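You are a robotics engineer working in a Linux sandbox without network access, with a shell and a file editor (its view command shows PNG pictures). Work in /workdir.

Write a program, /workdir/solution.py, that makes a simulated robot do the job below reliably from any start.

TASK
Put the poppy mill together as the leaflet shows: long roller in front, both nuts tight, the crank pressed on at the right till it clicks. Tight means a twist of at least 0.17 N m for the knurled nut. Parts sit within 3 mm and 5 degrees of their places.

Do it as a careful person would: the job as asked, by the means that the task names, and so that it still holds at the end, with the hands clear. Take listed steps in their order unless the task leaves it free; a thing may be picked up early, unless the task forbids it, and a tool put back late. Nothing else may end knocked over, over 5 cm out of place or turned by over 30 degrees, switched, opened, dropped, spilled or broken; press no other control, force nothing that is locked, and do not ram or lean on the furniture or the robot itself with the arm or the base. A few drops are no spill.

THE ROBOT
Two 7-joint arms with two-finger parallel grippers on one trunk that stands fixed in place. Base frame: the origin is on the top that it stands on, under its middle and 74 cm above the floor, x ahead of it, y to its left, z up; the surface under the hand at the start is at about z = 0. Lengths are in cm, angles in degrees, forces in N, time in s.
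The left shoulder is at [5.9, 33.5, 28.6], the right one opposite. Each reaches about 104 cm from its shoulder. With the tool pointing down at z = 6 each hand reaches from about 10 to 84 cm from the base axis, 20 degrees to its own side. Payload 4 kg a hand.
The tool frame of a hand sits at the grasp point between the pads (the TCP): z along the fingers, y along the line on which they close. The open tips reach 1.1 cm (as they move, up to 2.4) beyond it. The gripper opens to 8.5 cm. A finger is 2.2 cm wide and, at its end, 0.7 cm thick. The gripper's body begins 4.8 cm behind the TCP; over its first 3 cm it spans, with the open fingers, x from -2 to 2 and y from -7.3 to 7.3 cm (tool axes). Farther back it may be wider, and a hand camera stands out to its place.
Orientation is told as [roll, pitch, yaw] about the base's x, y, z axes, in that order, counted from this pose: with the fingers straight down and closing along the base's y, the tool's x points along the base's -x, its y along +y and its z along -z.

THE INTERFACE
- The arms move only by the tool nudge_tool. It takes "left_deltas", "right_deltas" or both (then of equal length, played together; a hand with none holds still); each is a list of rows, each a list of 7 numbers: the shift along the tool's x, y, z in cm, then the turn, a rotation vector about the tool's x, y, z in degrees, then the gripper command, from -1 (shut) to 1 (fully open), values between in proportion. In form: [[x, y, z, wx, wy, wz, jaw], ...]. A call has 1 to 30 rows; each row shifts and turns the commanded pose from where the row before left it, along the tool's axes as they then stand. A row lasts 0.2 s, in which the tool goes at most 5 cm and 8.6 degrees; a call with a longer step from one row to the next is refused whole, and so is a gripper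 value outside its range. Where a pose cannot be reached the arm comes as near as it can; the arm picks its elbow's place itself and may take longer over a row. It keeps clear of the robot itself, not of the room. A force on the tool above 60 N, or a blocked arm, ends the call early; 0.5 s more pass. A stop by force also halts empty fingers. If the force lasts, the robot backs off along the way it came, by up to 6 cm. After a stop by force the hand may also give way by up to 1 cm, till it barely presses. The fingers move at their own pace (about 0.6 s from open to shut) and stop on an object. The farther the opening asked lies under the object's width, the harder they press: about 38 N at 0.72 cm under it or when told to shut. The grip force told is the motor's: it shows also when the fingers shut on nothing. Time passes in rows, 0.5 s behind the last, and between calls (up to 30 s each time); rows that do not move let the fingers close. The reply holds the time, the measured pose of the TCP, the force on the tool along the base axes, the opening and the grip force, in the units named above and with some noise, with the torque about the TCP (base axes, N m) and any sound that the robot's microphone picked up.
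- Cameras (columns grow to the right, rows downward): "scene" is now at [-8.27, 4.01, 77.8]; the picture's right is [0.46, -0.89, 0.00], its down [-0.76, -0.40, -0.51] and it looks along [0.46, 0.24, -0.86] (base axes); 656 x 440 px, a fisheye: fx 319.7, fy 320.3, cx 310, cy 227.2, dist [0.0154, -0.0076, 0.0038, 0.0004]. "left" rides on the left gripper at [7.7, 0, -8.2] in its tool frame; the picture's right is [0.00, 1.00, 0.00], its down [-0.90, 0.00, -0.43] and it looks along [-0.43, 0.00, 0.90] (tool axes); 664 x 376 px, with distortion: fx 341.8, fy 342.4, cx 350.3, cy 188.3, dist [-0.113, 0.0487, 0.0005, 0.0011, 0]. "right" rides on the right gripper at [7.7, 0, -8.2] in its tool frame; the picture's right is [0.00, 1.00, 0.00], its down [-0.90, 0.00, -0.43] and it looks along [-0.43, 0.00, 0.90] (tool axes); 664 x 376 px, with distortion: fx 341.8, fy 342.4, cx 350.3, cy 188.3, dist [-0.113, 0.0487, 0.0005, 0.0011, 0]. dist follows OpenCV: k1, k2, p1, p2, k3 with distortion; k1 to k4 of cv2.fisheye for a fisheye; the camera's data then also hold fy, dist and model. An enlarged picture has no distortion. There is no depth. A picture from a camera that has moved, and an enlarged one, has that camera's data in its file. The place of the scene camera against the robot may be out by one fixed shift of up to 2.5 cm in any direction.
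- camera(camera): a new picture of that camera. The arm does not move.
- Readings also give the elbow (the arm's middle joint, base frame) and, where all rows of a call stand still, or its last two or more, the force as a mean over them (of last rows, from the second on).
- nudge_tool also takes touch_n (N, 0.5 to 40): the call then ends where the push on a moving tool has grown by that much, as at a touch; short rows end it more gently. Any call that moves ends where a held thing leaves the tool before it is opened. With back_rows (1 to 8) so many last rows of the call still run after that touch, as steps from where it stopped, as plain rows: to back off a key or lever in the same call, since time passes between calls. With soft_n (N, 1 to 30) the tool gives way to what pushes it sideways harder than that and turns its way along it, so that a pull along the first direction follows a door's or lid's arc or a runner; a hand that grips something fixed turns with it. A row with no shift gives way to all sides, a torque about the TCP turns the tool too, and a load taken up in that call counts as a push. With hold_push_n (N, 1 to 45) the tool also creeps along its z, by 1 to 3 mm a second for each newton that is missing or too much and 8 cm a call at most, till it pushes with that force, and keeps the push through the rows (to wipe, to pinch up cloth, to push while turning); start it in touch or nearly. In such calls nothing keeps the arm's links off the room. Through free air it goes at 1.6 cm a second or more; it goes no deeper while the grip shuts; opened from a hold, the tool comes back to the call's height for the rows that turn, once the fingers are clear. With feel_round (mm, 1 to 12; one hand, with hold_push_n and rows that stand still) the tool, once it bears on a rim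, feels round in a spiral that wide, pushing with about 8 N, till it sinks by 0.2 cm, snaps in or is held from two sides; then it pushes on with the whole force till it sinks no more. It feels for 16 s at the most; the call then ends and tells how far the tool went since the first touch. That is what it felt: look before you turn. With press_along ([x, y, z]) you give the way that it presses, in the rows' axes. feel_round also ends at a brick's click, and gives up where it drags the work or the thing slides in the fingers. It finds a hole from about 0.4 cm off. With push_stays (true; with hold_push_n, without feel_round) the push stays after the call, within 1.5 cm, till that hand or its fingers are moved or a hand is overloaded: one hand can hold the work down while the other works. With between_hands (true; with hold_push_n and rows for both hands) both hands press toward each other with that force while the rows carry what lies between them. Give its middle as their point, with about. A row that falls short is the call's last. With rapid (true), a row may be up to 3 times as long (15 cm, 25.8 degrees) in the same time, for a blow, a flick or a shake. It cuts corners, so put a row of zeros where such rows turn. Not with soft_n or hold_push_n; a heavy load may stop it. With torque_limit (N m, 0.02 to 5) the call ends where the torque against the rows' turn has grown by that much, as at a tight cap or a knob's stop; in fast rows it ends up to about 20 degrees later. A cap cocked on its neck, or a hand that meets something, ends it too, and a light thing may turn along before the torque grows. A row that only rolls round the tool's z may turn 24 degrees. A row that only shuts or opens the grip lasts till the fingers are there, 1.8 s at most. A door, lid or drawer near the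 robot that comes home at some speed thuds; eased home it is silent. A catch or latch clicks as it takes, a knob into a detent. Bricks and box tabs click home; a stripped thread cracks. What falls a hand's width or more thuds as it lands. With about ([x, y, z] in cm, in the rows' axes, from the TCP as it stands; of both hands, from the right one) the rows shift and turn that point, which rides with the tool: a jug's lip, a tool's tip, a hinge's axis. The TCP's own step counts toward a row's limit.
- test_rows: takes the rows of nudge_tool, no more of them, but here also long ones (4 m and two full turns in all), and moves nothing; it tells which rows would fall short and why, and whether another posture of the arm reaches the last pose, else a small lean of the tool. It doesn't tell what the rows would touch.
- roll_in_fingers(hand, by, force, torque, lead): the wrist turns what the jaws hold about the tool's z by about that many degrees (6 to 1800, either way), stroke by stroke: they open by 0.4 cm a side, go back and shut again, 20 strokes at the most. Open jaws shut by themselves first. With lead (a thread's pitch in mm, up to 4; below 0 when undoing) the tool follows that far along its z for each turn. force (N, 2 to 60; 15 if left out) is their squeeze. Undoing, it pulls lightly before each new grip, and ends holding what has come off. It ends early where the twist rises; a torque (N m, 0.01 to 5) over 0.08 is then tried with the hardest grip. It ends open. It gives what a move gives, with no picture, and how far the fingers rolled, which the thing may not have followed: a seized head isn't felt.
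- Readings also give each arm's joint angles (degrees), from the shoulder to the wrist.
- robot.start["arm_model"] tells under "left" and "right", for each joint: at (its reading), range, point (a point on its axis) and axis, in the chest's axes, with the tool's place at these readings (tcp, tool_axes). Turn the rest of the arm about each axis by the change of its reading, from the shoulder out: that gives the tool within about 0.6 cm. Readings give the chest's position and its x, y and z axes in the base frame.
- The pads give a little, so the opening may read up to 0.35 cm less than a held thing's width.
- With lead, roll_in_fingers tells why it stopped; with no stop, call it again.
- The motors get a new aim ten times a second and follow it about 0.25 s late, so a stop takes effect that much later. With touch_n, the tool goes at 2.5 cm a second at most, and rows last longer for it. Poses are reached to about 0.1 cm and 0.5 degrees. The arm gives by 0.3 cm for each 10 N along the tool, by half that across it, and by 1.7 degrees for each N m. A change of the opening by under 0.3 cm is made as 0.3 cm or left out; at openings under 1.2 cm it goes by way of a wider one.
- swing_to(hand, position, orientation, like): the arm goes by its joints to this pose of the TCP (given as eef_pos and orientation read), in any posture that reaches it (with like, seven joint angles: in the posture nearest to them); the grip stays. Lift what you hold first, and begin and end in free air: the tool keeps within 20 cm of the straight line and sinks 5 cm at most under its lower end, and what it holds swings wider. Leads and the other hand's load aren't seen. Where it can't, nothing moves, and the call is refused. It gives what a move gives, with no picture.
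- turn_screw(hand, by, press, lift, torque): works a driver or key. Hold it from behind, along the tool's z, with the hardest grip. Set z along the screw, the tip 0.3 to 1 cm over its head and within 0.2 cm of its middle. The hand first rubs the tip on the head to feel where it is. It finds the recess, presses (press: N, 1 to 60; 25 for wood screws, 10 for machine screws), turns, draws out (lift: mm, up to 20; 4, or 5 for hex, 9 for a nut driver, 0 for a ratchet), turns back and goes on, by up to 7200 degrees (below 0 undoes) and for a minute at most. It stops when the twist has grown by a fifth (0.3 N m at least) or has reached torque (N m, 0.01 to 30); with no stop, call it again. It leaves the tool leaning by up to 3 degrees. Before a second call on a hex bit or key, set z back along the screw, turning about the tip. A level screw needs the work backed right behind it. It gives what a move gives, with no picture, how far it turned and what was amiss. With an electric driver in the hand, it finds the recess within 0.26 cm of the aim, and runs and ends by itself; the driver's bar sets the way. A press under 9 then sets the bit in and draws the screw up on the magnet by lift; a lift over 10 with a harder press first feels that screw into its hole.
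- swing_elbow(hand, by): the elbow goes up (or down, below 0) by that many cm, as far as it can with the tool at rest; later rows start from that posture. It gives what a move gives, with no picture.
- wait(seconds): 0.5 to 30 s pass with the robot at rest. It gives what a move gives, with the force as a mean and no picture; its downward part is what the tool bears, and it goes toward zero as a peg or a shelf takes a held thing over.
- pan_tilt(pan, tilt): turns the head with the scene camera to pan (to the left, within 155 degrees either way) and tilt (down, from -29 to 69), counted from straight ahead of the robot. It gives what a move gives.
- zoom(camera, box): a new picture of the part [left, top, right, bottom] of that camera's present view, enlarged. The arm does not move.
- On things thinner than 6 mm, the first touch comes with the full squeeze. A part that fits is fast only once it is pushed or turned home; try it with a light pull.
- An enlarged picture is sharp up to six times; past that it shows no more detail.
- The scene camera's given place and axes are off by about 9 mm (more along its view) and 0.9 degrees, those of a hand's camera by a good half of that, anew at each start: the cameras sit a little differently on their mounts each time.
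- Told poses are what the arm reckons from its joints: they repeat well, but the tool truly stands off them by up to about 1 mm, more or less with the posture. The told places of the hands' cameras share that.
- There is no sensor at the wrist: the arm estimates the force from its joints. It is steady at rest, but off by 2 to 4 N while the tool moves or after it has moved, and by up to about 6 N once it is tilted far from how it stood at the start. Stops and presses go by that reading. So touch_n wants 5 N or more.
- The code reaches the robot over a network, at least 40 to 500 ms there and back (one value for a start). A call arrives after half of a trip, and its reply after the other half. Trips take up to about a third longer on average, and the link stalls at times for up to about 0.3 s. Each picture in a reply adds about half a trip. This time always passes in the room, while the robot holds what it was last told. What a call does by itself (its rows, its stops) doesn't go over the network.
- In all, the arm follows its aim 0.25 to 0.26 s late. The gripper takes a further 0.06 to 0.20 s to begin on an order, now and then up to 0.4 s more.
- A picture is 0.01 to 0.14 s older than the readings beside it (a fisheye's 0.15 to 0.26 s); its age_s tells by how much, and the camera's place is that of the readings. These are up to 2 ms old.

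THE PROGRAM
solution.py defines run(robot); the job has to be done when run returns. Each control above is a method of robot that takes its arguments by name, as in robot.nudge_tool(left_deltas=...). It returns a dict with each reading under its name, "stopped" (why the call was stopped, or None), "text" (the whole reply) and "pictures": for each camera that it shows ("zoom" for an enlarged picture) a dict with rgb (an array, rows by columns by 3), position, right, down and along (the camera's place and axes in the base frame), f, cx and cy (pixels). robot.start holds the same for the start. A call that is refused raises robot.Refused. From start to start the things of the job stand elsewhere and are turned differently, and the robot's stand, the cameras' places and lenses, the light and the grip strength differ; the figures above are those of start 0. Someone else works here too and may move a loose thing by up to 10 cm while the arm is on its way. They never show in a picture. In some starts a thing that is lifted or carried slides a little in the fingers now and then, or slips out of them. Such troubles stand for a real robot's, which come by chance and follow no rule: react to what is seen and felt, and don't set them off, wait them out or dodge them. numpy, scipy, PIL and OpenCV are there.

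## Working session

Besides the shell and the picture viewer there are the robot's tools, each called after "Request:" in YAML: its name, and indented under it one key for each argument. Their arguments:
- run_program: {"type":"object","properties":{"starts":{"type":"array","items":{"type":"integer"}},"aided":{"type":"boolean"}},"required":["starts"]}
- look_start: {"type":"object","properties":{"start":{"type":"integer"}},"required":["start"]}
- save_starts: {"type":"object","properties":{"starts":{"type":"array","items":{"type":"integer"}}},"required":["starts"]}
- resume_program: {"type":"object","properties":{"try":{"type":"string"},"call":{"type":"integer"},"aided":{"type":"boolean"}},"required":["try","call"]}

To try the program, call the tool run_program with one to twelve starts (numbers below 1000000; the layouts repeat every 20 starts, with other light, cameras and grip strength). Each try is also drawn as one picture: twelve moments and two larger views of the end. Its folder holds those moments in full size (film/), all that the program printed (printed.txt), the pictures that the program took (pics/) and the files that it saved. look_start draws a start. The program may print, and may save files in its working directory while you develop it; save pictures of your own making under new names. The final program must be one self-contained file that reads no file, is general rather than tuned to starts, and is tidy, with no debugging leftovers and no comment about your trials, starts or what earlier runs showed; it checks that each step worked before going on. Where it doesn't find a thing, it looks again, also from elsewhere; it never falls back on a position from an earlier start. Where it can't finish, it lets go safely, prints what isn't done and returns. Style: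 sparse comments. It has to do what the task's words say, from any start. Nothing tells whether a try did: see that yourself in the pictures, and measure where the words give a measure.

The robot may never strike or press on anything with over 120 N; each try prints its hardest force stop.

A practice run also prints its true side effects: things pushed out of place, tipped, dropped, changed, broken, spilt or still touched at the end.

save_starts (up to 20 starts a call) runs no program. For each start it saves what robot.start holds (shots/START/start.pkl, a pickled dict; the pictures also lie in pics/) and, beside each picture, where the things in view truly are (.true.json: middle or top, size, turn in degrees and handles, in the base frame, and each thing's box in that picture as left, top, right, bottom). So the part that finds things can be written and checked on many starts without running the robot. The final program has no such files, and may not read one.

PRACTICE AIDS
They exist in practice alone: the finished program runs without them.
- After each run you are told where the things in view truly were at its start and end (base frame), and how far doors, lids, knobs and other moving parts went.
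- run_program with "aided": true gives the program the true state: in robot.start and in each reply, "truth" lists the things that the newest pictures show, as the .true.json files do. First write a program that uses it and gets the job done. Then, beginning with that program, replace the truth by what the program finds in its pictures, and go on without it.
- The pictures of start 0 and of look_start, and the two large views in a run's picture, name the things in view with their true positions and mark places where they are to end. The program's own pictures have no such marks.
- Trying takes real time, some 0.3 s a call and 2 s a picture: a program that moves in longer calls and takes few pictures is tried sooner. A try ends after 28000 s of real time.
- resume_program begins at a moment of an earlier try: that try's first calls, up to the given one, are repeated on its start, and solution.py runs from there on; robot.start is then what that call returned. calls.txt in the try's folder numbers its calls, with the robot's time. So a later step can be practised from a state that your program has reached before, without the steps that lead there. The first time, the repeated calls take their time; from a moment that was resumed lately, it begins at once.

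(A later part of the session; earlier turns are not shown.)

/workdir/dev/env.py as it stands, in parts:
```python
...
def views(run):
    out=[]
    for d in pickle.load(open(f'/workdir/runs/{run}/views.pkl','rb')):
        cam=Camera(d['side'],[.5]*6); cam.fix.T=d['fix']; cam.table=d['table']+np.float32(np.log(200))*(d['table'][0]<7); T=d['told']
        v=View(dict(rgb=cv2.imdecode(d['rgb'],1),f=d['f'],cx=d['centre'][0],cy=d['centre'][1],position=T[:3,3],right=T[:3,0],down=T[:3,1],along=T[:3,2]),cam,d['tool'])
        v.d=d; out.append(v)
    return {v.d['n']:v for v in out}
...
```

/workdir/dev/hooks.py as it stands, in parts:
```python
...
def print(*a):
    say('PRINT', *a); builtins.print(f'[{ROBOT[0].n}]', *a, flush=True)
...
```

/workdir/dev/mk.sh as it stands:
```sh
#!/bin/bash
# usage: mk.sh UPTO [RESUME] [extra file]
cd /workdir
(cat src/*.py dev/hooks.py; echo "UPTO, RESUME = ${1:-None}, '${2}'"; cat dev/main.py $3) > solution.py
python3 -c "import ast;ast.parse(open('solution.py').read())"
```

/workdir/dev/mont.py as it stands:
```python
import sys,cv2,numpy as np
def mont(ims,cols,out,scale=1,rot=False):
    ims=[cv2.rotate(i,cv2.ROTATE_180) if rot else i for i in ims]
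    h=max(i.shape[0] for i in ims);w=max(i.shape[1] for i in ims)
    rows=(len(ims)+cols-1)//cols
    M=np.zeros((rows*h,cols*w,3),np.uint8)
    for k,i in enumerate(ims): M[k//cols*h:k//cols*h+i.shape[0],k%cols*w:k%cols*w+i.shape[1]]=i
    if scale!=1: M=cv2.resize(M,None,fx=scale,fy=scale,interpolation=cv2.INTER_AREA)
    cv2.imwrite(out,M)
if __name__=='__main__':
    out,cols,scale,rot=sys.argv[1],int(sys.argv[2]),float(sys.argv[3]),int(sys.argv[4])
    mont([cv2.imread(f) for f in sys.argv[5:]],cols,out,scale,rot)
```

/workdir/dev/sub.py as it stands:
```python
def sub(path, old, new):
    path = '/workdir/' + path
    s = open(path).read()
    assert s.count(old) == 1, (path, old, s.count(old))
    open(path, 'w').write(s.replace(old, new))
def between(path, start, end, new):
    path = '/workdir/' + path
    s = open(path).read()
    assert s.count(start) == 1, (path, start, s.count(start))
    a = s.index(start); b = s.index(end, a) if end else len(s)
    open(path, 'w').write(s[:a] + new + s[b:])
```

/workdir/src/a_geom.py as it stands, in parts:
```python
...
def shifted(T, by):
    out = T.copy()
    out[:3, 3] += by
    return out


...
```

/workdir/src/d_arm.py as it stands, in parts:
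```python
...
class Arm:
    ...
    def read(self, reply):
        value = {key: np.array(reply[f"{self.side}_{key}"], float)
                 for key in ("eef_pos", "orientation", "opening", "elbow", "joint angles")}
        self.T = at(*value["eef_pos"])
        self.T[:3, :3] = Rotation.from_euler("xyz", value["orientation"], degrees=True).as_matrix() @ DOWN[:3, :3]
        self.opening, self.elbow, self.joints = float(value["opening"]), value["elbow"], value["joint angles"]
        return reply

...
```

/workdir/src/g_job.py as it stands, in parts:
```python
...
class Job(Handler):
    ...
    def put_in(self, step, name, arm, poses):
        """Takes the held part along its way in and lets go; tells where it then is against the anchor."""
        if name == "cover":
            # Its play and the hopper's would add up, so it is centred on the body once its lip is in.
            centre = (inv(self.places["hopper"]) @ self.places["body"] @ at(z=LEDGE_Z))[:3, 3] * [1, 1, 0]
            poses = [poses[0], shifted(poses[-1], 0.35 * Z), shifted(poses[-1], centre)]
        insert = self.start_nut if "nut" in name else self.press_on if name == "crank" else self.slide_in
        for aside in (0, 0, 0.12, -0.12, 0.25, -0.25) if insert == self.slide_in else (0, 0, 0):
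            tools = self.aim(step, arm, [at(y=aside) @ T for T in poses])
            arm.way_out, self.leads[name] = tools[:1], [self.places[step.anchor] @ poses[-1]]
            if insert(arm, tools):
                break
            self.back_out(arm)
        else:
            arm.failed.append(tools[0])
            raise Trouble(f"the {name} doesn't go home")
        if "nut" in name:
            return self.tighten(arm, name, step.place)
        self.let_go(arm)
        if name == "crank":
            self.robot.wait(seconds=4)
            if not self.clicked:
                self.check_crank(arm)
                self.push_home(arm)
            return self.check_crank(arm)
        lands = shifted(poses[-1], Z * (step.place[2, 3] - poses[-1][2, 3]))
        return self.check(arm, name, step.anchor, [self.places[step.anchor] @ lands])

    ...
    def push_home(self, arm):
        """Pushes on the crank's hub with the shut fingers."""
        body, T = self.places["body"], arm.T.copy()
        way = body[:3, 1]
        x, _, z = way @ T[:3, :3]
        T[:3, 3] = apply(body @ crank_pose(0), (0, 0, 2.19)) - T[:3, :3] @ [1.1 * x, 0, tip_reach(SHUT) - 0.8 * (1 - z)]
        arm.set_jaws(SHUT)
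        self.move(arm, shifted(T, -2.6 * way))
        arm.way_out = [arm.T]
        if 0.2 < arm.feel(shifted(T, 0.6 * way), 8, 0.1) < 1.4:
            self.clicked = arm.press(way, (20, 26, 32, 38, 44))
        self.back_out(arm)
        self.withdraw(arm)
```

Request:
resume_program:
  try: "034_start307"
  call: 241

```text
start 307: the program ran to its end; ended at 1098 s after 131 calls; force stops 0; side effects: none; picture: runs/035_start307/film.png
truly, at the start (base frame, cm): meal scuttle middle [26.3, 7.1, 2.5], turned 172.0 degrees; long roller middle [31.0, -30.8, 2.8], turned 1.0 degrees; short roller middle [23.8, -29.5, 2.8], turned 1.0 degrees; axle keeper middle [46.7, 34.3, 1.6], turned 106.0 degrees; axle keeper middle [21.6, 25.9, 1.6], turned -35.0 degrees; seed hopper middle [47.4, 12.9, 4.3], turned -109.0 degrees; hopper cover middle [21.0, -13.3, 1.8], turned 11.0 degrees; knurled nut middle [36.7, 16.7, 0.8], turned -105.0 degrees; knurled nut middle [50.6, 23.7, 0.8], turned -57.0 degrees; mill crank middle [31.0, -52.3, 1.1], turned -19.0 degrees; leaflet middle [61.5, -35.4, 13.3], turned -84.0 degrees; roller rest middle [27.5, -29.5, 1.6], turned -89.0 degrees
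truly, at the end (base frame, cm): meal scuttle middle [38.3, -10.1, 3.7], turned -90.0 degrees; long roller middle [38.0, -11.3, 9.6], turned 0.0 degrees; short roller middle [41.7, -10.0, 9.6], turned 0.0 degrees; axle keeper middle [39.9, -15.7, 11.8], turned 90.0 degrees; axle keeper middle [39.7, -4.3, 11.8], turned -90.0 degrees; seed hopper middle [39.7, -9.9, 15.9], turned -90.0 degrees; hopper cover middle [39.8, -10.0, 21.2], turned 90.0 degrees; knurled nut middle [39.8, -4.3, 14.2], turned -117.0 degrees; knurled nut middle [39.8, -15.7, 14.2], turned -102.0 degrees; mill crank middle [37.9, -20.2, 6.3], turned 180.0 degrees
[261] PRESS False 24 [-1.   0.   0.3] went 0.04
[275] crank: the crank sits 0.7 cm and 7 degrees off its place
[293] PRESS False 24 [ 1. -0.  0.] went 0.09
[305] PRESS True 32 [ 1. -0. -0.] went 0.12
[346] caught cover
[354] caught cover
[369] END
```

```bash
cd /workdir; grep -v "match sight\|match check crank" runs/035_start307/say.txt | cut -c1-170 | sed -n '8,200p'
```

```text
[250 859s]   jaws 0.0 2.2 F [1.9, -1.9, 3.8]
[253 864s]   travel right True [ 37.99 -22.51  11.41] err [-0.05  0.    0.11 -0.08 -0.1   0.07] elbow off 3 [-4, 22, -11] 0.0s
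[254 864s]   sight hold [-0.07  0.01  0.03] [-0.92  0.09 -0.39]
[254 864s]   match <lambda> body [0.84 0.34]
[254 864s]   anchor [ 0.    0.02 -0.01  0.   -0.01  0.01]
[257 874s]   feel short 0.4 err [ 0.39  0.01 -0.06 -0.15  0.19 -0.12] F [2.1, -4.1, 1.1]
[261 886s] PRINT PRESS False 24 [-1.   0.   0.3] went 0.04
[262 888s]   jaws 4.2 4.25 F [1.9, -2.7, 1.6]
[265 894s]   match <lambda> body [0.7  0.47]
[265 894s]   anchor [ 0.03  0.04 -0.02  0.01 -0.    0.01]
[265 894s] CHECK crank [ -1.86  -8.08   9.46  76.81  74.01 -65.95]
[266 900s]   jaws 0.0 0.0 F [2.3, -2.0, 1.7]
[268 902s]   travel right True [ 37.94 -23.68  11.13] err [-0.    0.01  0.01 -0.15 -0.08  0.08] elbow off 3 [-5, 22, -9] 0.0s
[269 907s]   feel short 1.41 err [ 1.37 -0.04 -0.36 -0.08  0.02 -0.01] F [2.2, -1.1, 2.6]
[272 910s]   match <lambda> body [0.79 0.37]
[272 910s]   anchor [ 0.01  0.01 -0.03  0.    0.    0.01]
[272 910s] CHECK crank [ -1.83  -7.93   9.52  73.62  75.92 -68.06]
[274 916s]   travel right True [ 39.83 -23.86  22.13] err [-0.05 -0.04 -0.02  0.4   0.    0.3 ] elbow off 2 [6, 12, -10] 0.0s
[275 916s]   match <lambda> body [0.82 0.43]
[275 916s]   anchor [-0.01  0.04 -0.01  0.01  0.01 -0.07]
[275 916s] CHECK crank [ -1.81  -8.04   9.65  74.24  76.03 -67.93]
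[275 916s] PRINT crank: the crank sits 0.7 cm and 7 degrees off its place
[275 916s] choose crank right w 2.2 open 4.4 pick [ 38.08 -20.06  11.05] tilt 8 roll 95 play 28 put [ 37.99 -19.17  11.22] tilt 0 roll 113 play 28 0.3s
[277 923s]   travel right True [ 38.39 -21.09  18.98] err [-0.   -0.12  0.08  0.21 -0.   -0.51] elbow off 8 [-20, 19, -41] 0.1s
[278 923s]   match inspect crank [0.68 0.64]
[278 923s]   inspect crank [ 38.03 -18.     9.67  73.82  75.95 -67.94] moved [0.06 0.41]
[281 929s]   feel short -0.08 err [ 0.12 -0.11  0.08 -0.16 -0.18 -0.03] F [2.4, -2.0, 1.1]
[282 930s]   jaws 0.0 2.15 F [2.1, -0.9, 1.7]
[285 933s]   travel right True [ 37.99 -22.02  11.22] err [ 0.02  0.11 -0.07  0.   -0.1   0.07] elbow off 7 [-4, 25, -30] 0.0s
[286 933s]   sight hold [-0.02 -0.02 -0.01] [ 0.27 -1.13 -0.34]
[286 933s]   match <lambda> body [0. 0.]
[286 933s]   anchor [ 0.06  0.04 -0.01 -0.    0.    0.01]
[289 943s]   feel short 0.34 err [-0.34 -0.05 -0.05  0.17 -0.43 -0.26] F [1.3, -2.9, 1.9]
[293 955s] PRINT PRESS False 24 [ 1. -0.  0.] went 0.09
[294 957s]   jaws 2.8499999999999996 2.85 F [2.8, -1.4, 2.7]
[297 965s]   match <lambda> body [0.89 0.24]
[297 965s]   anchor [ 0.01 -0.   -0.02  0.    0.    0.01]
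[297 965s] CHECK crank [ -1.87  -7.55   9.39  70.11  76.24 -68.5 ]
[298 969s]   jaws 0.0 0.0 F [3.1, -2.0, 0.8]
[300 971s]   travel right True [ 37.98 -23.28  11.26] err [-0.05 -0.01  0.05  0.12 -0.12 -0.14] elbow off 7 [-7, 24, -30] 0.0s
[301 978s]   feel short 0.65 err [-0.65  0.07  0.01  0.12 -0.22  0.06] F [4.5, -1.6, -0.3]
[304 988s]    > nudge_tool  snap
[305 990s] PRINT PRESS True 32 [ 1. -0. -0.] went 0.12
[308 994s]   match <lambda> body [0.87 0.07]
[308 994s]   anchor [ 0.03  0.02 -0.02 -0.    0.    0.  ]
[308 994s] CHECK crank [ -1.83  -7.31   9.61  68.94  69.31 -69.98]
[308 994s] ==== STEP hopper
[308 994s] choose hopper left w 7.8 open 8.5 pick [47.49 12.98  7.56] tilt 0 roll 173 play 33 put [ 39.86 -10.02  19.12] tilt 0 roll 128 play 46 0.8s
[310 1000s]   travel right True [ 32.87 -59.88  41.05] err [-0.26 -0.    0.04 -0.    0.3   0.08] elbow off 1 [-51, 9, -6] 0.1s
[312 1005s]   travel left True [47.49 12.98 15.56] err [-0.15 -0.12  0.08 -0.2  -0.    0.08] elbow off 0 [28, 29, 4] 0.1s
[313 1005s]   match inspect hopper [0.74 1.  ]
[313 1005s]   inspect hopper [ 47.46  12.86   0.02   0.13   0.06 161.51] moved [0.12 0.12]
[316 1011s]   feel short 0.07 err [-0.05 -0.03 -0.07  0.35 -0.02  0.01] F [0.0, -1.4, -2.3]
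[317 1013s]   jaws 0.0 7.75 F [0.3, -1.2, -2.2]
[322 1022s]   travel left True [ 39.86 -10.02  23.62] err [ 0.04 -0.05 -0.02 -0.3  -0.1  -0.03] elbow off 1 [54, 35, 6] 0.2s
[323 1022s]   sight hold [-0.    0.04  0.12] [-0.33 -0.06 -0.01]
[323 1022s]   match <lambda> body [0.82 0.12]
[323 1022s]   anchor [-0.05  0.01 -0.   -0.   -0.    0.01]
[326 1027s]   feel short 0.11 err [-0.06  0.04 -0.11 -0.13 -0.26 -0.03] F [0.2, -1.1, -1.6]
[327 1029s]   jaws 8.5 8.53 F [0.1, -1.1, -1.8]
[329 1032s]   match <lambda> body [0.75 0.43]
[329 1032s]   anchor [-0.05 -0.01 -0.   -0.   -0.02  0.07]
[329 1032s]   match check hopper [0.7 1. ]
[329 1032s] CHECK hopper [   0.01    0.01   11.67    0.     -0.06 -179.98]
[329 1032s] ==== STEP cover
[329 1032s] choose cover left w 2.2 open 4.4 pick [ 21.11 -13.38   4.04] tilt 0 roll 127 play 31 put [ 39.87 -10.    23.38] tilt 0 roll 68 play 40 1.4s
[332 1038s]   travel left True [ 21.11 -13.38  12.04] err [ 0.04  0.06  0.02 -0.3   0.1   0.02] elbow off 1 [72, 35, 0] 0.1s
[333 1038s]   match inspect cover [0.83 1.  ]
[333 1038s]   inspect cover [ 20.96 -13.34  -0.04   0.08   0.08 100.64] moved [0.16 0.13]
[336 1044s]   feel short -0.02 err [-0.05 -0.13  0.02 -0.06  0.09 -0.06] F [0.5, -0.9, -1.8]
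[337 1046s]   jaws 0.0 2.15 F [0.6, -0.6, -1.5]
[342 1055s]   travel left True [39.87 -9.99 27.38] err [-0.    0.05 -0.06 -0.38 -0.07 -0.01] elbow off 3 [61, 34, 18] 0.2s
[343 1055s]   sight hold [0.02 0.   0.04] [ 0.08 -0.39 -0.21]
[343 1055s]   match <lambda> hopper [0.57 0.47]
[343 1055s]   anchor [ 0.08 -0.02 -0.   -0.    0.    0.06]
[346 1060s]   feel short 0.32 err [-0.   -0.06 -0.32  0.2  -0.05  0.14] F [0.7, 0.1, 2.3]
[346 1060s] PRINT caught cover
[349 1064s]   travel left True [ 39.84 -10.03  27.42] err [-0.04  0.03  0.07  0.   -0.15 -0.03] elbow off 3 [61, 35, 18] 0.0s
[350 1064s]   sight hold [ 0.   -0.01 -0.  ] [ 0.18  0.05 -0.05]
[350 1064s]   match <lambda> hopper [0.59 0.47]
[350 1064s]   anchor [ 0.06 -0.02 -0.01  0.    0.    0.07]
[353 1069s]   feel short 0.28 err [-0.05  0.06 -0.28 -0.42  0.2  -0.4 ] F [-1.5, -0.5, 2.7]
[354 1071s]   feel short 0.52 err [-0.06  0.05 -0.52 -0.22  0.2   0.1 ] F [-0.3, 0.0, 0.5]
[354 1071s] PRINT caught cover
[358 1075s]   travel left True [ 39.83 -10.15  27.42] err [ 0.03  0.02 -0.01  0.08  0.3   0.13] elbow off 3 [61, 35, 18] 0.0s
[359 1075s]   sight hold [ 0.06  0.07 -0.05] [-1.61  0.94 -0.6 ]
[359 1075s]   match <lambda> hopper [0.67 0.36]
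[359 1075s]   anchor [ 0.09 -0.1  -0.    0.01  0.    0.04]
[362 1081s]   feel short -0.02 err [ 0.04 -0.05  0.02 -0.23  0.05  0.07] F [0.4, -1.8, -1.4]
[363 1082s]   feel short 0.14 err [-0.02  0.05 -0.15 -0.03 -0.35  0.08] F [0.3, -1.3, 0.3]
[364 1083s]   jaws 4.15 4.15 F [0.0, -1.5, -1.2]
[366 1085s]   match <lambda> hopper [0.42 0.23]
[366 1085s]   anchor [ 0.01 -0.08  0.    0.   -0.   -0.01]
[366 1085s]   match check cover [0.79 0.97]
[366 1085s] CHECK cover [ 0.1   0.26  7.53  0.78 -0.76 -0.04]
[368 1089s]   travel left True [39.75 -6.28 37.35] err [-0.1  -0.08  0.03 -0.1   0.1  -0.4 ] elbow off 4 [62, 30, 25] 0.0s
[369 1089s]   match <lambda> hopper [0.41 0.31]
[369 1089s]   anchor [ 0.09 -0.04 -0.01  0.02  0.    0.03]
[369 1089s]   match check cover [0.86 1.  ]
[369 1089s] CHECK cover [-0.07  0.21  7.66  0.47 -0.29 -0.13]
[369 1089s] PRINT END
[371 1094s]   travel left True [41.71 45.99 41.05] err [ 0.02 -0.11 -0.12  0.   -0.3   0.  ] elbow off 4 [14, 10, 43] 0.1s
[372 1098s]   straighten left [  14.1    9.9   43.2   78.7   -7.    94.  -101.9] [ -24.3    9.2   -4.7   77.4    0.3   93.6 -110.4]
[372 1098s] MEM 150 CPU 18
```

```bash
cd /workdir; export OMP_NUM_THREADS=1; python3 - <<'E'
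import sys
sys.path.insert(0,'/workdir/dev')
from env import *
V=views('035_start307'); print(list(V))
ns=[n for n in V if 260<n<280]
cv2.imwrite('pics/t.jpg',np.hstack([V[n].rgb[::-1,::-1,::-1] for n in ns[:2]]))
E
```

```text
[246, 254, 265, 272, 275, 278, 286, 297, 308, 313, 323, 329, 333, 343, 350, 359, 366, 369]
```

View /workdir/pics/t.jpg

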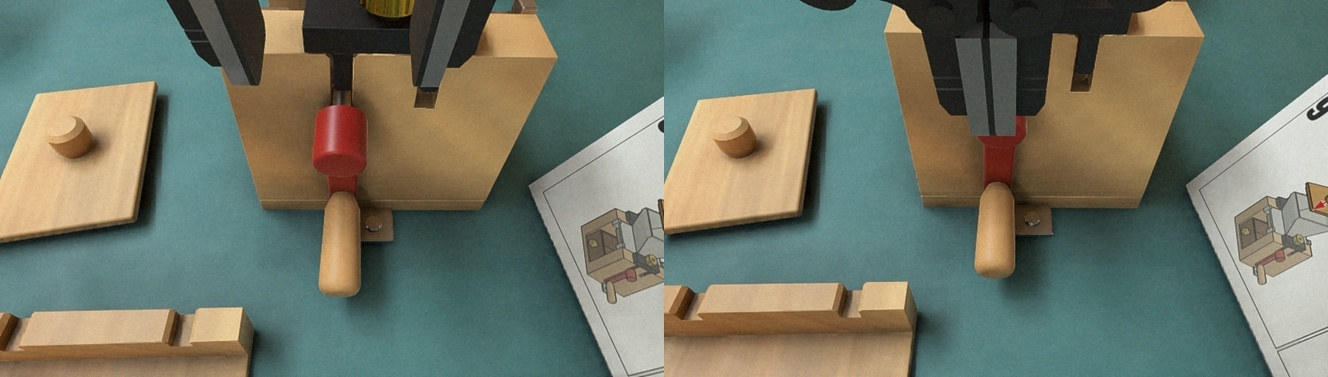

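```bash
cd /workdir; python3 - <<'E'
exec(open('/workdir/dev/sub.py').read())
sub('src/g_job.py','8, 0.1) < 1.4:','8, 0.1) < 2.3:')
sub('src/g_job.py','shifted(poses[-1], 0.35 * Z)','shifted(poses[-1], 0.2 * Z)')
E
dev/mk.sh None
```

```text
(no output)
```

Request:
run_program:
  starts: [314,315,316,317,318,319,407]

```text
start 314: the program ran to its end; ended at 673 s after 509 calls; force stops 0; side effects: none; picture: runs/036_start314/film.png
truly, at the start (base frame, cm): meal scuttle middle [17.5, 17.1, 2.5], turned -80.0 degrees; long roller middle [25.6, -26.5, 2.8], turned 32.0 degrees; short roller middle [18.8, -29.2, 2.8], turned 32.0 degrees; axle keeper middle [25.2, -11.5, 1.6], turned 76.0 degrees; axle keeper middle [30.7, 23.3, 1.6], turned -36.0 degrees; seed hopper middle [49.5, 8.0, 4.3], turned 49.0 degrees; hopper cover middle [40.8, -34.4, 1.8], turned -2.0 degrees; knurled nut middle [31.8, 14.2, 0.8], turned -105.0 degrees; knurled nut middle [40.5, 28.6, 0.8], turned -79.0 degrees; mill crank middle [25.2, -42.1, 1.1], turned 91.0 degrees; leaflet middle [62.7, -29.3, 13.3], turned -85.0 degrees; roller rest middle [21.9, -27.2, 1.6], turned -58.0 degrees
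truly, at the end (base frame, cm): meal scuttle middle [38.3, -10.0, 3.7], turned -90.0 degrees; long roller middle [37.9, -11.3, 9.6], turned 0.0 degrees; short roller middle [12.9, -33.2, 1.8], turned -161.0 degrees; axle keeper middle [25.2, -11.5, 1.6], turned 76.0 degrees; axle keeper middle [30.7, 23.3, 1.6], turned -36.0 degrees; seed hopper middle [49.5, 8.0, 4.3], turned 49.0 degrees; hopper cover middle [40.8, -34.4, 1.8], turned -2.0 degrees; knurled nut middle [31.8, 14.2, 0.8], turned -105.0 degrees; knurled nut middle [40.5, 28.6, 0.8], turned -79.0 degrees; mill crank middle [25.2, -42.1, 1.1], turned 91.0 degrees
[108] short roller: the short roller slipped out of the fingers
[109] short roller: the left arm was held up: stopped in row 1 (left hand): the held thing left the tool; the commanded pose is now the measured one
[164] short roller: the short roller slipped out of the fingers
[206] short roller: the short roller slipped out of the fingers
[228] short roller: neither hand can get hold of the short roller
[249] short roller: neither hand can get hold of the short roller
[268] short roller: neither hand can get hold of the short roller
[287] short roller: neither hand can get hold of the short roller
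[306] short roller: neither hand can get hold of the short roller
[327] short roller: neither hand can get hold of the short roller
[348] short roller: neither hand can get hold of the short roller
[369] short roller: neither hand can get hold of the short roller
[390] short roller: neither hand can get hold of the short roller
[408] short roller: neither hand can get hold of the short roller
[430] short roller: neither hand can get hold of the short roller
[449] short roller: neither hand can get hold of the short roller
[470] short roller: neither hand can get hold of the short roller
[488] short roller: neither hand can get hold of the short roller
[507] short roller: neither hand can get hold of the short roller
[507] Stopped: Trouble('no success with the short roller')
[509] Not fitted: short roller, left keeper, right keeper, left nut, right nut, crank, hopper, cover.

start 315: the program ran to its end; ended at 1150 s after 389 calls; force stops 0; side effects: none; picture: runs/036_start315/film.png
truly, at the start (base frame, cm): meal scuttle middle [16.0, 5.2, 2.5], turned 155.0 degrees; long roller middle [21.5, -23.0, 2.8], turned -13.0 degrees; short roller middle [14.8, -20.0, 2.8], turned -13.0 degrees; axle keeper middle [29.4, 33.1, 1.6], turned -170.0 degrees; axle keeper middle [16.4, 32.9, 1.6], turned 100.0 degrees; seed hopper middle [16.8, 23.6, 4.3], turned 81.0 degrees; hopper cover middle [36.7, -29.4, 1.8], turned -77.0 degrees; knurled nut middle [26.4, 18.3, 0.8], turned 179.0 degrees; knurled nut middle [34.8, 31.2, 0.8], turned 47.0 degrees; mill crank middle [16.6, -36.3, 2.9], turned 178.0 degrees; leaflet middle [56.4, -26.6, 13.3], turned -92.0 degrees; roller rest middle [18.3, -20.8, 1.6], turned -103.0 degrees
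truly, at the end (base frame, cm): meal scuttle middle [28.3, 0.0, 3.7], turned -90.0 degrees; long roller middle [27.9, -1.3, 9.6], turned 0.0 degrees; short roller middle [31.7, -0.1, 9.6], turned -180.0 degrees; axle keeper middle [29.8, 5.7, 11.8], turned 90.0 degrees; axle keeper middle [29.8, -5.7, 11.8], turned -91.0 degrees; seed hopper middle [29.8, 0.0, 15.9], turned 90.0 degrees; hopper cover middle [29.8, 0.1, 21.2], turned -90.0 degrees; knurled nut middle [29.8, 5.7, 14.2], turned 163.0 degrees; knurled nut middle [29.8, -5.7, 14.2], turned -27.0 degrees; mill crank middle [28.0, -10.2, 6.3], turned 0.0 degrees
[154] LAY hopper [12. 14.] [0]
[173] LAY keeper 2 [48. 26.] [0]
[253] right nut: the fingers didn't close on the nut 1
[326] PRESS True 24 [0.7 0.  0.7] went 0.4
[348] caught hopper
[355] caught hopper
[389] The poppy mill is put together.

start 316: the program ran to its end; ended at 1108 s after 447 calls; force stops 0; side effects: none; picture: runs/036_start316/film.png
truly, at the start (base frame, cm): meal scuttle middle [15.5, 1.7, 2.5], turned 135.0 degrees; long roller middle [24.3, -21.1, 2.8], turned -35.0 degrees; short roller middle [19.2, -15.9, 2.8], turned -35.0 degrees; axle keeper middle [16.3, 15.1, 1.6], turned 97.0 degrees; axle keeper middle [32.6, 38.9, 1.6], turned -15.0 degrees; seed hopper middle [23.3, 29.4, 4.3], turned -88.0 degrees; hopper cover middle [41.2, -25.8, 1.8], turned -75.0 degrees; knurled nut middle [38.2, 20.1, 0.8], turned -177.0 degrees; knurled nut middle [22.1, 38.0, 0.8], turned 167.0 degrees; mill crank middle [24.7, -35.0, 1.1], turned 11.0 degrees; roller rest middle [22.2, -17.9, 1.6], turned -125.0 degrees; leaflet middle [61.4, -29.3, 13.3], turned -89.0 degrees
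truly, at the end (base frame, cm): meal scuttle middle [33.3, 0.0, 3.7], turned -90.0 degrees; long roller middle [33.0, -1.3, 9.6], turned 180.0 degrees; short roller middle [36.7, 0.0, 9.6], turned 180.0 degrees; axle keeper middle [34.8, 5.6, 11.8], turned 90.0 degrees; axle keeper middle [34.8, -5.8, 11.8], turned -90.0 degrees; seed hopper middle [34.8, 0.0, 15.9], turned -90.0 degrees; hopper cover middle [34.7, 0.0, 21.2], turned -90.0 degrees; knurled nut middle [34.8, 5.7, 14.2], turned 155.0 degrees; knurled nut middle [34.8, -5.7, 14.2], turned 104.0 degrees; mill crank middle [33.0, -10.2, 6.3], turned 0.0 degrees
[90] caught long roller
[97] caught long roller
[104] caught long roller
[111] caught long roller
[118] caught long roller
[125] caught long roller
[126] long roller: the long roller doesn't go home
[126] LAY long roller [49. 33.] [0]
[216] right keeper: the keeper 1 has slid in the fingers and has to be taken anew
[216] LAY keeper 1 [48. 30.] [0]
[234] right keeper: the fingers didn't close on the keeper 1
[324] LAY nut 2 [48. 28.] [0]
[389] PRESS False 24 [-1.  0. -0.] went 0.17
[400] PRESS True 26 [-1.  0. -0.] went 0.13
[447] The poppy mill is put together.

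start 317: the program ran to its end; ended at 951 s after 383 calls; force stops 0; side effects: none; picture: runs/036_start317/film.png
truly, at the start (base frame, cm): meal scuttle middle [34.6, 4.8, 2.5], turned 98.0 degrees; long roller middle [41.0, -28.6, 2.8], turned 22.0 degrees; short roller middle [33.8, -30.0, 2.8], turned 22.0 degrees; axle keeper middle [42.7, 23.3, 1.6], turned 156.0 degrees; axle keeper middle [31.9, 25.3, 1.6], turned 99.0 degrees; seed hopper middle [19.4, -8.2, 4.3], turned -99.0 degrees; hopper cover middle [58.4, -2.8, 1.8], turned 105.0 degrees; knurled nut middle [34.1, 17.5, 0.8], turned -118.0 degrees; knurled nut middle [31.3, 33.4, 0.8], turned 89.0 degrees; mill crank middle [24.1, -43.6, 1.1], turned -3.0 degrees; roller rest middle [37.3, -28.6, 1.6], turned -68.0 degrees; leaflet middle [62.1, -39.2, 13.3], turned -85.0 degrees
truly, at the end (base frame, cm): meal scuttle middle [38.3, -10.0, 3.7], turned -89.0 degrees; long roller middle [38.0, -11.3, 9.6], turned 0.0 degrees; short roller middle [41.7, -10.0, 9.6], turned 180.0 degrees; axle keeper middle [39.7, -4.3, 11.8], turned 90.0 degrees; axle keeper middle [39.8, -15.7, 11.8], turned 90.0 degrees; seed hopper middle [39.8, -10.1, 15.9], turned -90.0 degrees; hopper cover middle [39.8, -10.1, 21.2], turned 90.0 degrees; knurled nut middle [39.8, -4.3, 14.2], turned -148.0 degrees; knurled nut middle [39.8, -15.7, 14.2], turned -14.0 degrees; mill crank middle [39.8, -20.2, 6.8], turned 0.0 degrees
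[57] LAY hopper [52. 40.] [0]
[83] caught scuttle
[192] left nut: the fingers didn't close on the nut 1
[251] LAY nut 2 [22.  8.] [0]
[322] PRESS False 24 [-0.9  0.   0.5] went 0.14
[333] PRESS True 26 [-0.9  0.   0.5] went 0.14
[383] The poppy mill is put together.

start 318: the program ran to its end; ended at 1167 s after 426 calls; force stops 0; side effects: none; picture: runs/036_start318/film.png
truly, at the start (base frame, cm): meal scuttle middle [11.1, 13.4, 2.5], turned -96.0 degrees; long roller middle [26.2, -28.7, 2.8], turned 25.0 degrees; short roller middle [19.1, -30.5, 2.8], turned 25.0 degrees; axle keeper middle [30.8, 23.1, 1.6], turned -169.0 degrees; axle keeper middle [32.1, 9.7, 1.6], turned -97.0 degrees; seed hopper middle [46.5, -2.2, 4.3], turned -20.0 degrees; hopper cover middle [10.8, -12.2, 1.8], turned -112.0 degrees; knurled nut middle [25.5, 15.7, 0.8], turned 162.0 degrees; knurled nut middle [24.3, 20.8, 0.8], turned -53.0 degrees; mill crank middle [18.0, -44.6, 1.1], turned -176.0 degrees; leaflet middle [49.7, -40.7, 13.3], turned -87.0 degrees; roller rest middle [22.4, -28.9, 1.6], turned -65.0 degrees
truly, at the end (base frame, cm): meal scuttle middle [28.3, -10.0, 3.7], turned -90.0 degrees; long roller middle [27.9, -11.3, 9.6], turned -180.0 degrees; short roller middle [31.6, -9.9, 9.6], turned 180.0 degrees; axle keeper middle [29.7, -15.6, 11.8], turned 90.0 degrees; axle keeper middle [29.7, -4.2, 11.8], turned -90.0 degrees; seed hopper middle [29.7, -10.1, 15.9], turned -90.0 degrees; hopper cover middle [29.8, -10.0, 21.2], turned -90.0 degrees; knurled nut middle [29.8, -4.3, 14.2], turned 149.0 degrees; knurled nut middle [29.8, -15.7, 14.2], turned -119.0 degrees; mill crank middle [28.0, -20.2, 6.3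], turned 3.0 degrees; leaflet middle [49.7, -40.7, 13.3], turned -87.0 degrees
[67] LAY scuttle [49. 25.] [0]
[101] caught scuttle
[257] LAY nut 1 [46. 18.] [0]
[315] LAY crank [43. 21.] [0]
[349] PRESS True 24 [-1.  0. -0.] went 0.2
[383] cover: the cover slipped out of the fingers
[426] The poppy mill is put together.

start 319: the program ran to its end; ended at 969 s after 346 calls; force stops 0; side effects: none; picture: runs/036_start319/film.png
truly, at the start (base frame, cm): meal scuttle middle [25.3, 40.1, 2.5], turned 99.0 degrees; long roller middle [15.9, -20.0, 2.8], turned 9.0 degrees; short roller middle [8.6, -19.6, 2.8], turned 9.0 degrees; axle keeper middle [23.3, 6.3, 1.6], turned -149.0 degrees; axle keeper middle [56.9, 11.5, 1.6], turned -172.0 degrees; seed hopper middle [12.4, 15.2, 4.3], turned 83.0 degrees; hopper cover middle [32.4, -23.5, 1.8], turned -22.0 degrees; knurled nut middle [44.3, 13.0, 0.8], turned -54.0 degrees; knurled nut middle [30.5, 16.9, 0.8], turned -58.0 degrees; mill crank middle [18.1, -39.7, 2.9], turned 174.0 degrees; roller rest middle [12.2, -19.1, 1.6], turned -81.0 degrees
truly, at the end (base frame, cm): meal scuttle middle [33.3, -5.0, 3.7], turned -90.0 degrees; axle keeper middle [34.8, 0.7, 11.8], turned -90.0 degrees; axle keeper middle [34.8, -10.6, 11.8], turned 90.0 degrees; seed hopper middle [34.8, -5.0, 15.9], turned 90.0 degrees; hopper cover middle [34.8, -4.9, 21.2], turned -90.0 degrees; knurled nut middle [34.8, 0.7, 14.2], turned -77.0 degrees; knurled nut middle [34.8, -10.7, 14.2], turned -80.0 degrees; mill crank middle [33.0, -15.2, 6.3], turned 0.0 degrees
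[80] scuttle: the scuttle sits 0.3 cm and 2 degrees off its place
[296] PRESS True 24 [ 0.7 -0.   0.7] went 0.32
[346] The poppy mill is put together.

start 407: the program ran to its end; ended at 978 s after 341 calls; force stops 0; side effects: none; picture: runs/036_start407/film.png
truly, at the start (base frame, cm): meal scuttle middle [26.3, 7.1, 2.5], turned 172.0 degrees; long roller middle [31.0, -30.8, 2.8], turned 1.0 degrees; short roller middle [23.8, -29.5, 2.8], turned 1.0 degrees; axle keeper middle [46.7, 34.3, 1.6], turned 106.0 degrees; axle keeper middle [21.6, 25.9, 1.6], turned -35.0 degrees; seed hopper middle [47.4, 12.9, 4.3], turned -109.0 degrees; hopper cover middle [21.0, -13.3, 1.8], turned 11.0 degrees; knurled nut middle [36.7, 16.7, 0.8], turned -105.0 degrees; knurled nut middle [50.6, 23.7, 0.8], turned -57.0 degrees; mill crank middle [31.0, -52.3, 1.1], turned -19.0 degrees; leaflet middle [61.5, -35.5, 13.3], turned -84.0 degrees; roller rest middle [27.5, -29.5, 1.6], turned -89.0 degrees
truly, at the end (base frame, cm): meal scuttle middle [38.3, -10.1, 3.7], turned -90.0 degrees; long roller middle [37.9, -11.3, 9.6], turned -180.0 degrees; short roller middle [41.6, -10.0, 9.6], turned 0.0 degrees; axle keeper middle [39.8, -15.8, 11.8], turned 90.0 degrees; axle keeper middle [39.8, -4.4, 11.8], turned -90.0 degrees; seed hopper middle [39.8, -10.0, 15.9], turned -90.0 degrees; hopper cover middle [39.9, -10.1, 21.2], turned 90.0 degrees; knurled nut middle [39.8, -4.3, 14.2], turned -128.0 degrees; knurled nut middle [39.8, -15.7, 14.2], turned -94.0 degrees; mill crank middle [37.9, -20.2, 6.3], turned 178.0 degrees
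[160] right keeper: the keeper 2 has slid in the fingers and has to be taken anew
[160] LAY keeper 2 [22.  8.] [0]
[188] caught keeper 2
[291] PRESS True 19 [-1.   0.   0.3] went 0.14
[341] The poppy mill is put together.
```

View /workdir/runs/036_start314/film.png

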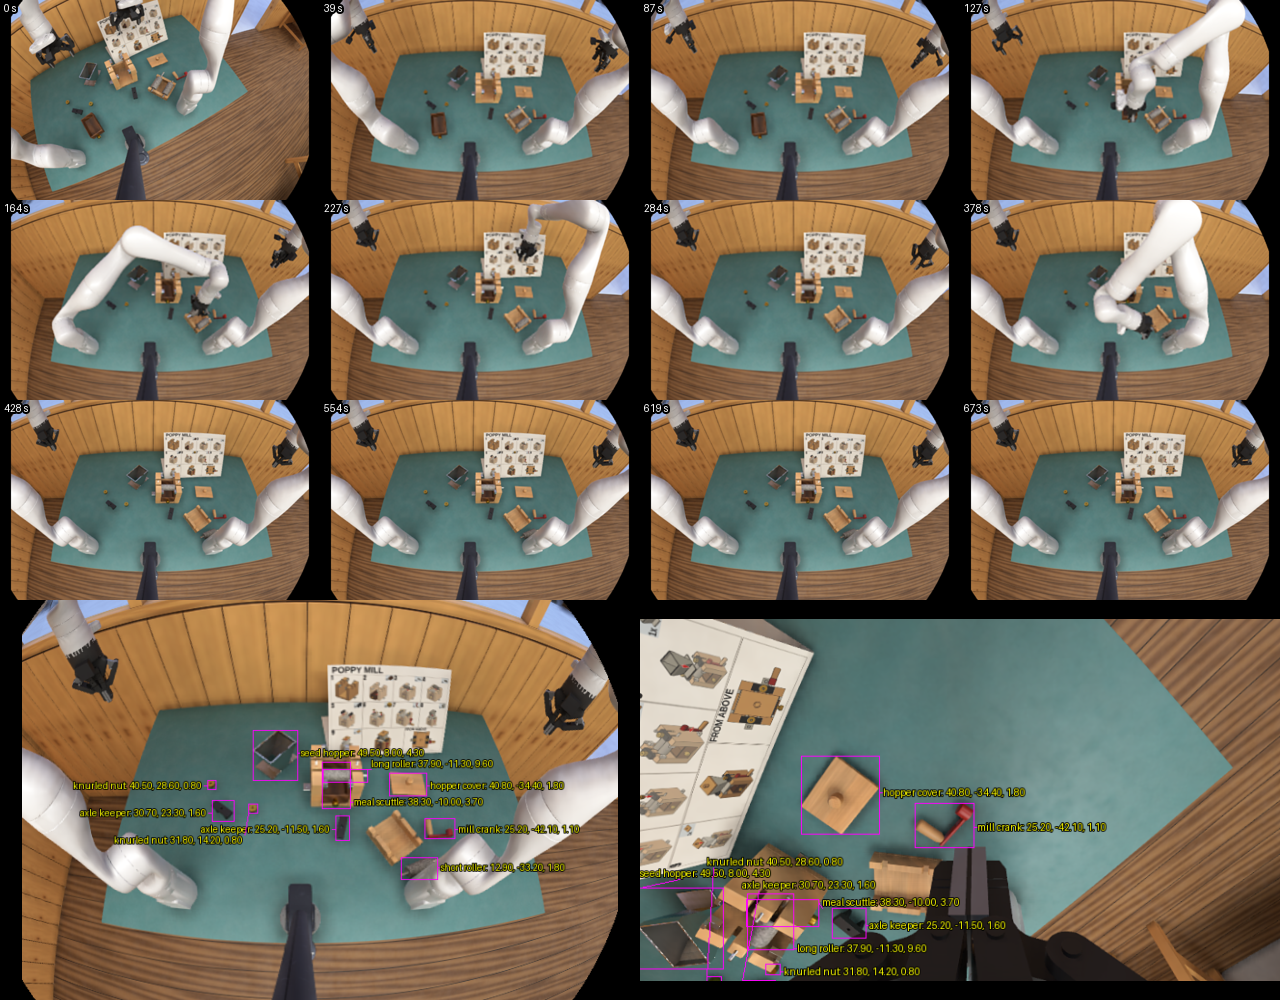

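```bash
cd /workdir; sed -n '/STEP short roller/,/^\[230 /p' runs/036_start314/say.txt | grep -v "match\|travel\|straighten" | cut -c1-170; cat dev/sim2.py; ls runs/036_start314/state*
```

```text
[98 175s] ==== STEP short roller
[98 175s] choose short roller left w 3.6 open 5.800000000000001 pick [ 19.14 -28.96   4.48] tilt 15 roll 178 play 45 put [ 42.55 -10.01  12.12] tilt 30 roll 232 play 17 6
[103 187s]   inspect short roller [ 18.77 -29.16   2.71   0.03   0.01  32.47] moved [0.06 0.7 ]
[106 191s]   feel short 0.04 err [-0.03  0.07 -0.04  0.    0.04 -0.02] F [-1.2, -0.4, 0.3]
[107 193s]   jaws 0.0 3.57 F [-1.2, -0.3, 0.1]
[108 194s]    > nudge_tool stopped in row 4 (left hand): the held thing left the tool; the commanded pose is now the measured one None
[108 194s] PRINT short roller: the short roller slipped out of the fingers
[109 195s]    > nudge_tool stopped in row 1 (left hand): the held thing left the tool; the commanded pose is now the measured one None
[109 195s] PRINT short roller: the left arm was held up: stopped in row 1 (left hand): the held thing left the tool; the commanded pose is now the measured one
[109 195s] FIND AGAIN
[119 202s]   find scene short roller 0.43 [ 55.76 -46.49   1.8   -0.    -0.    21.36]
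[130 219s]   looks 3 at [ 55.76 -46.49   1.8 ]
[130 219s]   cand short roller False [40.91  0.48  0.58] [ 55.47 -31.33   1.75   0.    -0.     5.19] 2.2s
[130 219s]   cand short roller False [33.85  0.4   0.72] [ 57.   -47.01   1.7    0.    -0.     6.37] 2.2s
[130 219s]   cand short roller False [23.75  0.43  0.51] [ 55.57 -34.5    1.83  -0.    -0.    14.34] 2.2s
[143 241s]   looks 3 at [ 55.47 -31.33   1.75]
[143 241s]   cand short roller False [48.39  0.46  0.65] [ 53.75 -20.74   1.77   0.    -0.     3.16] 2.9s
[143 241s]   cand short roller False [14.73  0.37  0.52] [ 56.22 -23.65   1.84  -0.    -0.    93.44] 2.9s
[143 241s]   cand short roller False [10.57  0.36  0.58] [ 56.79 -32.04   2.8   -0.    -0.    93.15] 2.9s
[152 254s]   looks 3 at [ 18.83 -29.17   1.46]
[152 254s]   cand short roller False [235.56   0.77   0.84] [ 19.09 -29.17   2.79   0.     0.    32.63] 2.6s
[152 254s]   cand short roller False [36.01  0.41  0.71] [ 19.2  -29.97   1.78   0.     0.    53.18] 2.6s
[152 254s]   cand short roller False [-65.45   0.19   0.79] [ 13.83 -30.17   2.74   0.     0.   123.97] 2.6s
[152 254s] choose short roller left w 3.6 open 5.800000000000001 pick [ 19.09 -29.17   4.28] tilt 0 roll 159 play 34 put [ 42.4  -10.01  12.37] tilt 30 roll 232 play 17 7
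[156 271s] choose short roller right w 3.6 open 4.5 pick [ 19.84 -28.69   4.34] tilt 30 roll 88 play 13 put [ 42.55 -10.01  12.12] tilt 30 roll 109 play 31 8.0s
[159 290s]   inspect short roller [ 19.09 -29.16   2.75   0.11   0.03  32.75] moved [0.04 0.17]
[162 294s]   feel short -0.01 err [-0.04 -0.02  0.01  0.    0.05 -0.09] F [0.7, 0.1, 2.0]
[163 296s]   jaws 0.0 3.57 F [-0.7, 1.5, 0.8]
[164 297s]    > nudge_tool stopped in row 4 (right hand): the held thing left the tool; the commanded pose is now the measured one None
[164 297s] PRINT short roller: the short roller slipped out of the fingers
[165 299s] FIND AGAIN
[174 302s]   find scene short roller 0.44 [ 55.78 -46.51   1.8   -0.    -0.    21.65]
[183 316s]   looks 3 at [ 55.78 -46.51   1.8 ]
[183 316s]   cand short roller False [46.68  0.44  0.63] [ 56.5  -46.35   1.81  -0.    -0.     5.98] 2.0s
[183 316s]   cand short roller False [24.08  0.43  0.47] [ 54.76 -31.27   1.78  -0.    -0.    13.62] 2.0s
[183 316s]   cand short roller False [12.9   0.39  0.56] [ 55.36 -34.4    2.8    0.     0.   172.89] 2.0s
[194 329s]   looks 3 at [ 19.13 -29.16   1.46]
[194 329s]   cand short roller False [198.3    0.75   0.81] [ 19.08 -29.18   2.78  -0.    -0.    32.58] 2.2s
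[194 329s]   cand short roller False [32.96  0.41  0.62] [ 19.07 -30.13   1.82  -0.    -0.    49.75] 2.2s
[194 329s]   cand short roller False [31.3   0.41  0.63] [ 17.81 -29.39   1.76  -0.    -0.    18.24] 2.2s
[194 329s] choose short roller right w 3.6 open 4.5 pick [ 19.84 -28.7    4.33] tilt 30 roll 88 play 13 put [ 42.55 -10.01  12.12] tilt 30 roll 109 play 31 6.3s
[199 342s]   inspect short roller [ 19.06 -29.22   2.74   0.09   0.02  32.47] moved [0.06 0.14]
[202 346s]   feel short -0.03 err [-0.03  0.04  0.03 -0.1   0.3  -0.1 ] F [-0.6, -0.5, 0.8]
[203 348s]   jaws 0.0 3.59 F [-1.7, -1.1, 1.5]
[206 351s]    > nudge_tool stopped in row 6 (right hand): the held thing left the tool; the commanded pose is now the measured one thud
[206 351s] PRINT short roller: the short roller slipped out of the fingers
[207 353s] FIND AGAIN
[216 356s]   find scene short roller 0.67 [ 12.75 -32.96   2.78   0.     0.    17.39]
[228 374s]   looks 3 at [ 12.75 -32.96   2.78]
[228 374s]   cand short roller False [240.19   0.74   0.97] [ 12.96 -33.23   1.8   -0.    -0.    18.95] 2.9s
[228 374s]   cand short roller False [0. 0. 0.] [ 19.06 -29.12  22.32   0.09  -0.29  32.5 ] 2.9s
[228 374s]   cand short roller False [-4.83  0.32  0.97] [ 14.18 -33.14   2.77  -0.    -0.    35.12] 2.9s
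[228 374s] choose short roller NONE {} 0.1s
[228 374s] MAKE WAY short roller
[228 374s] choose short roller NONE {} 0.1s
[228 374s] choose short roller NONE {} 0.2s
[228 374s] choose short roller NONE {} 0.1s
[228 374s] PRINT short roller: neither hand can get hold of the short roller
[228 374s] FIND AGAIN
exec(open('/workdir/dev/sim.py').read())
import signal
# one part dropped in a random lie at a random spot
class TO(Exception): pass
def alarm(*a): raise TO
signal.signal(signal.SIGALRM,alarm)
def case(seed):
    rng=np.random.default_rng(seed); k=int(rng.integers(1,20)); i=int(rng.integers(10))
    job=layout(k)
    for step in STEPS[:i]:
        name=[n for n in step.names if n not in job.fitted][0]
        job.places[name]=job.places[step.anchor]@(step.place); job.fitted.append(name)
    step=STEPS[i]; names=[n for n in step.names if n not in job.fitted]; name=names[0]; kind=PARTS[name]
    for n in names[1:]: job.fitted.append(n); job.places[n]=job.places['body']@STEPS[i+1].place
    a,b=middle_of(name,job.places[name]),job.places['body'][:3,3]
    room=Room(job.things(name),job.walls); LI=[L for L in kind.on_table if not any(L is t for t in kind.tipped)]; li=int(rng.integers(len(LI)))
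    while True:
        p=(a+(b-a)*rng.random()+rng.normal(0,7,3))*[1,1,0]
        T=at(*p)@rot_z(rng.uniform(0,360))@LI[li]
        if job.inside(p[None])[0]>4 and room.gap(apply(T,kind.shape.cloud))>.4 and np.linalg.norm(p-b)>8: break
    job.places[name]=T; job.handled.add(name)
    return job,step,name,k,li,p
if __name__=='__main__' and sys.argv[0].endswith('sim2.py'):
  for seed in (range(int(sys.argv[1]),int(sys.argv[2])) if len(sys.argv)==3 else map(int,sys.argv[1].split(','))):
    job,step,name,k,li,p=case(seed); EV.clear(); t=time.time(); ok=False; signal.alarm(150)
    try:
        for _ in range(7):
            try:
                job.free_hands()
                if ok:=job.attempt(step): break
            except Trouble as e:
                print('!',e)
                if 'neither' in str(e): break
    except TO: print('TIMEOUT')
    signal.alarm(0)
    builtins.print(seed,'OK ' if ok else 'BAD','L',k,name,'lie',li,p[:2].round(),f'{time.time()-t:.0f}s',' | '.join(EV),flush=True)
runs/036_start314/state109.pkl
runs/036_start314/state156.pkl
runs/036_start314/state165.pkl
runs/036_start314/state207.pkl
runs/036_start314/state228.pkl
runs/036_start314/state249.pkl
runs/036_start314/state268.pkl
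runs/036_start314/state287.pkl
runs/036_start314/state306.pkl
runs/036_start314/state327.pkl
runs/036_start314/state348.pkl
runs/036_start314/state369.pkl
runs/036_start314/state390.pkl
runs/036_start314/state408.pkl
runs/036_start314/state430.pkl
runs/036_start314/state449.pkl
runs/036_start314/state470.pkl
runs/036_start314/state488.pkl
runs/036_start314/state509.pkl
runs/036_start314/state51.pkl
runs/036_start314/state75.pkl
runs/036_start314/state98.pkl
```

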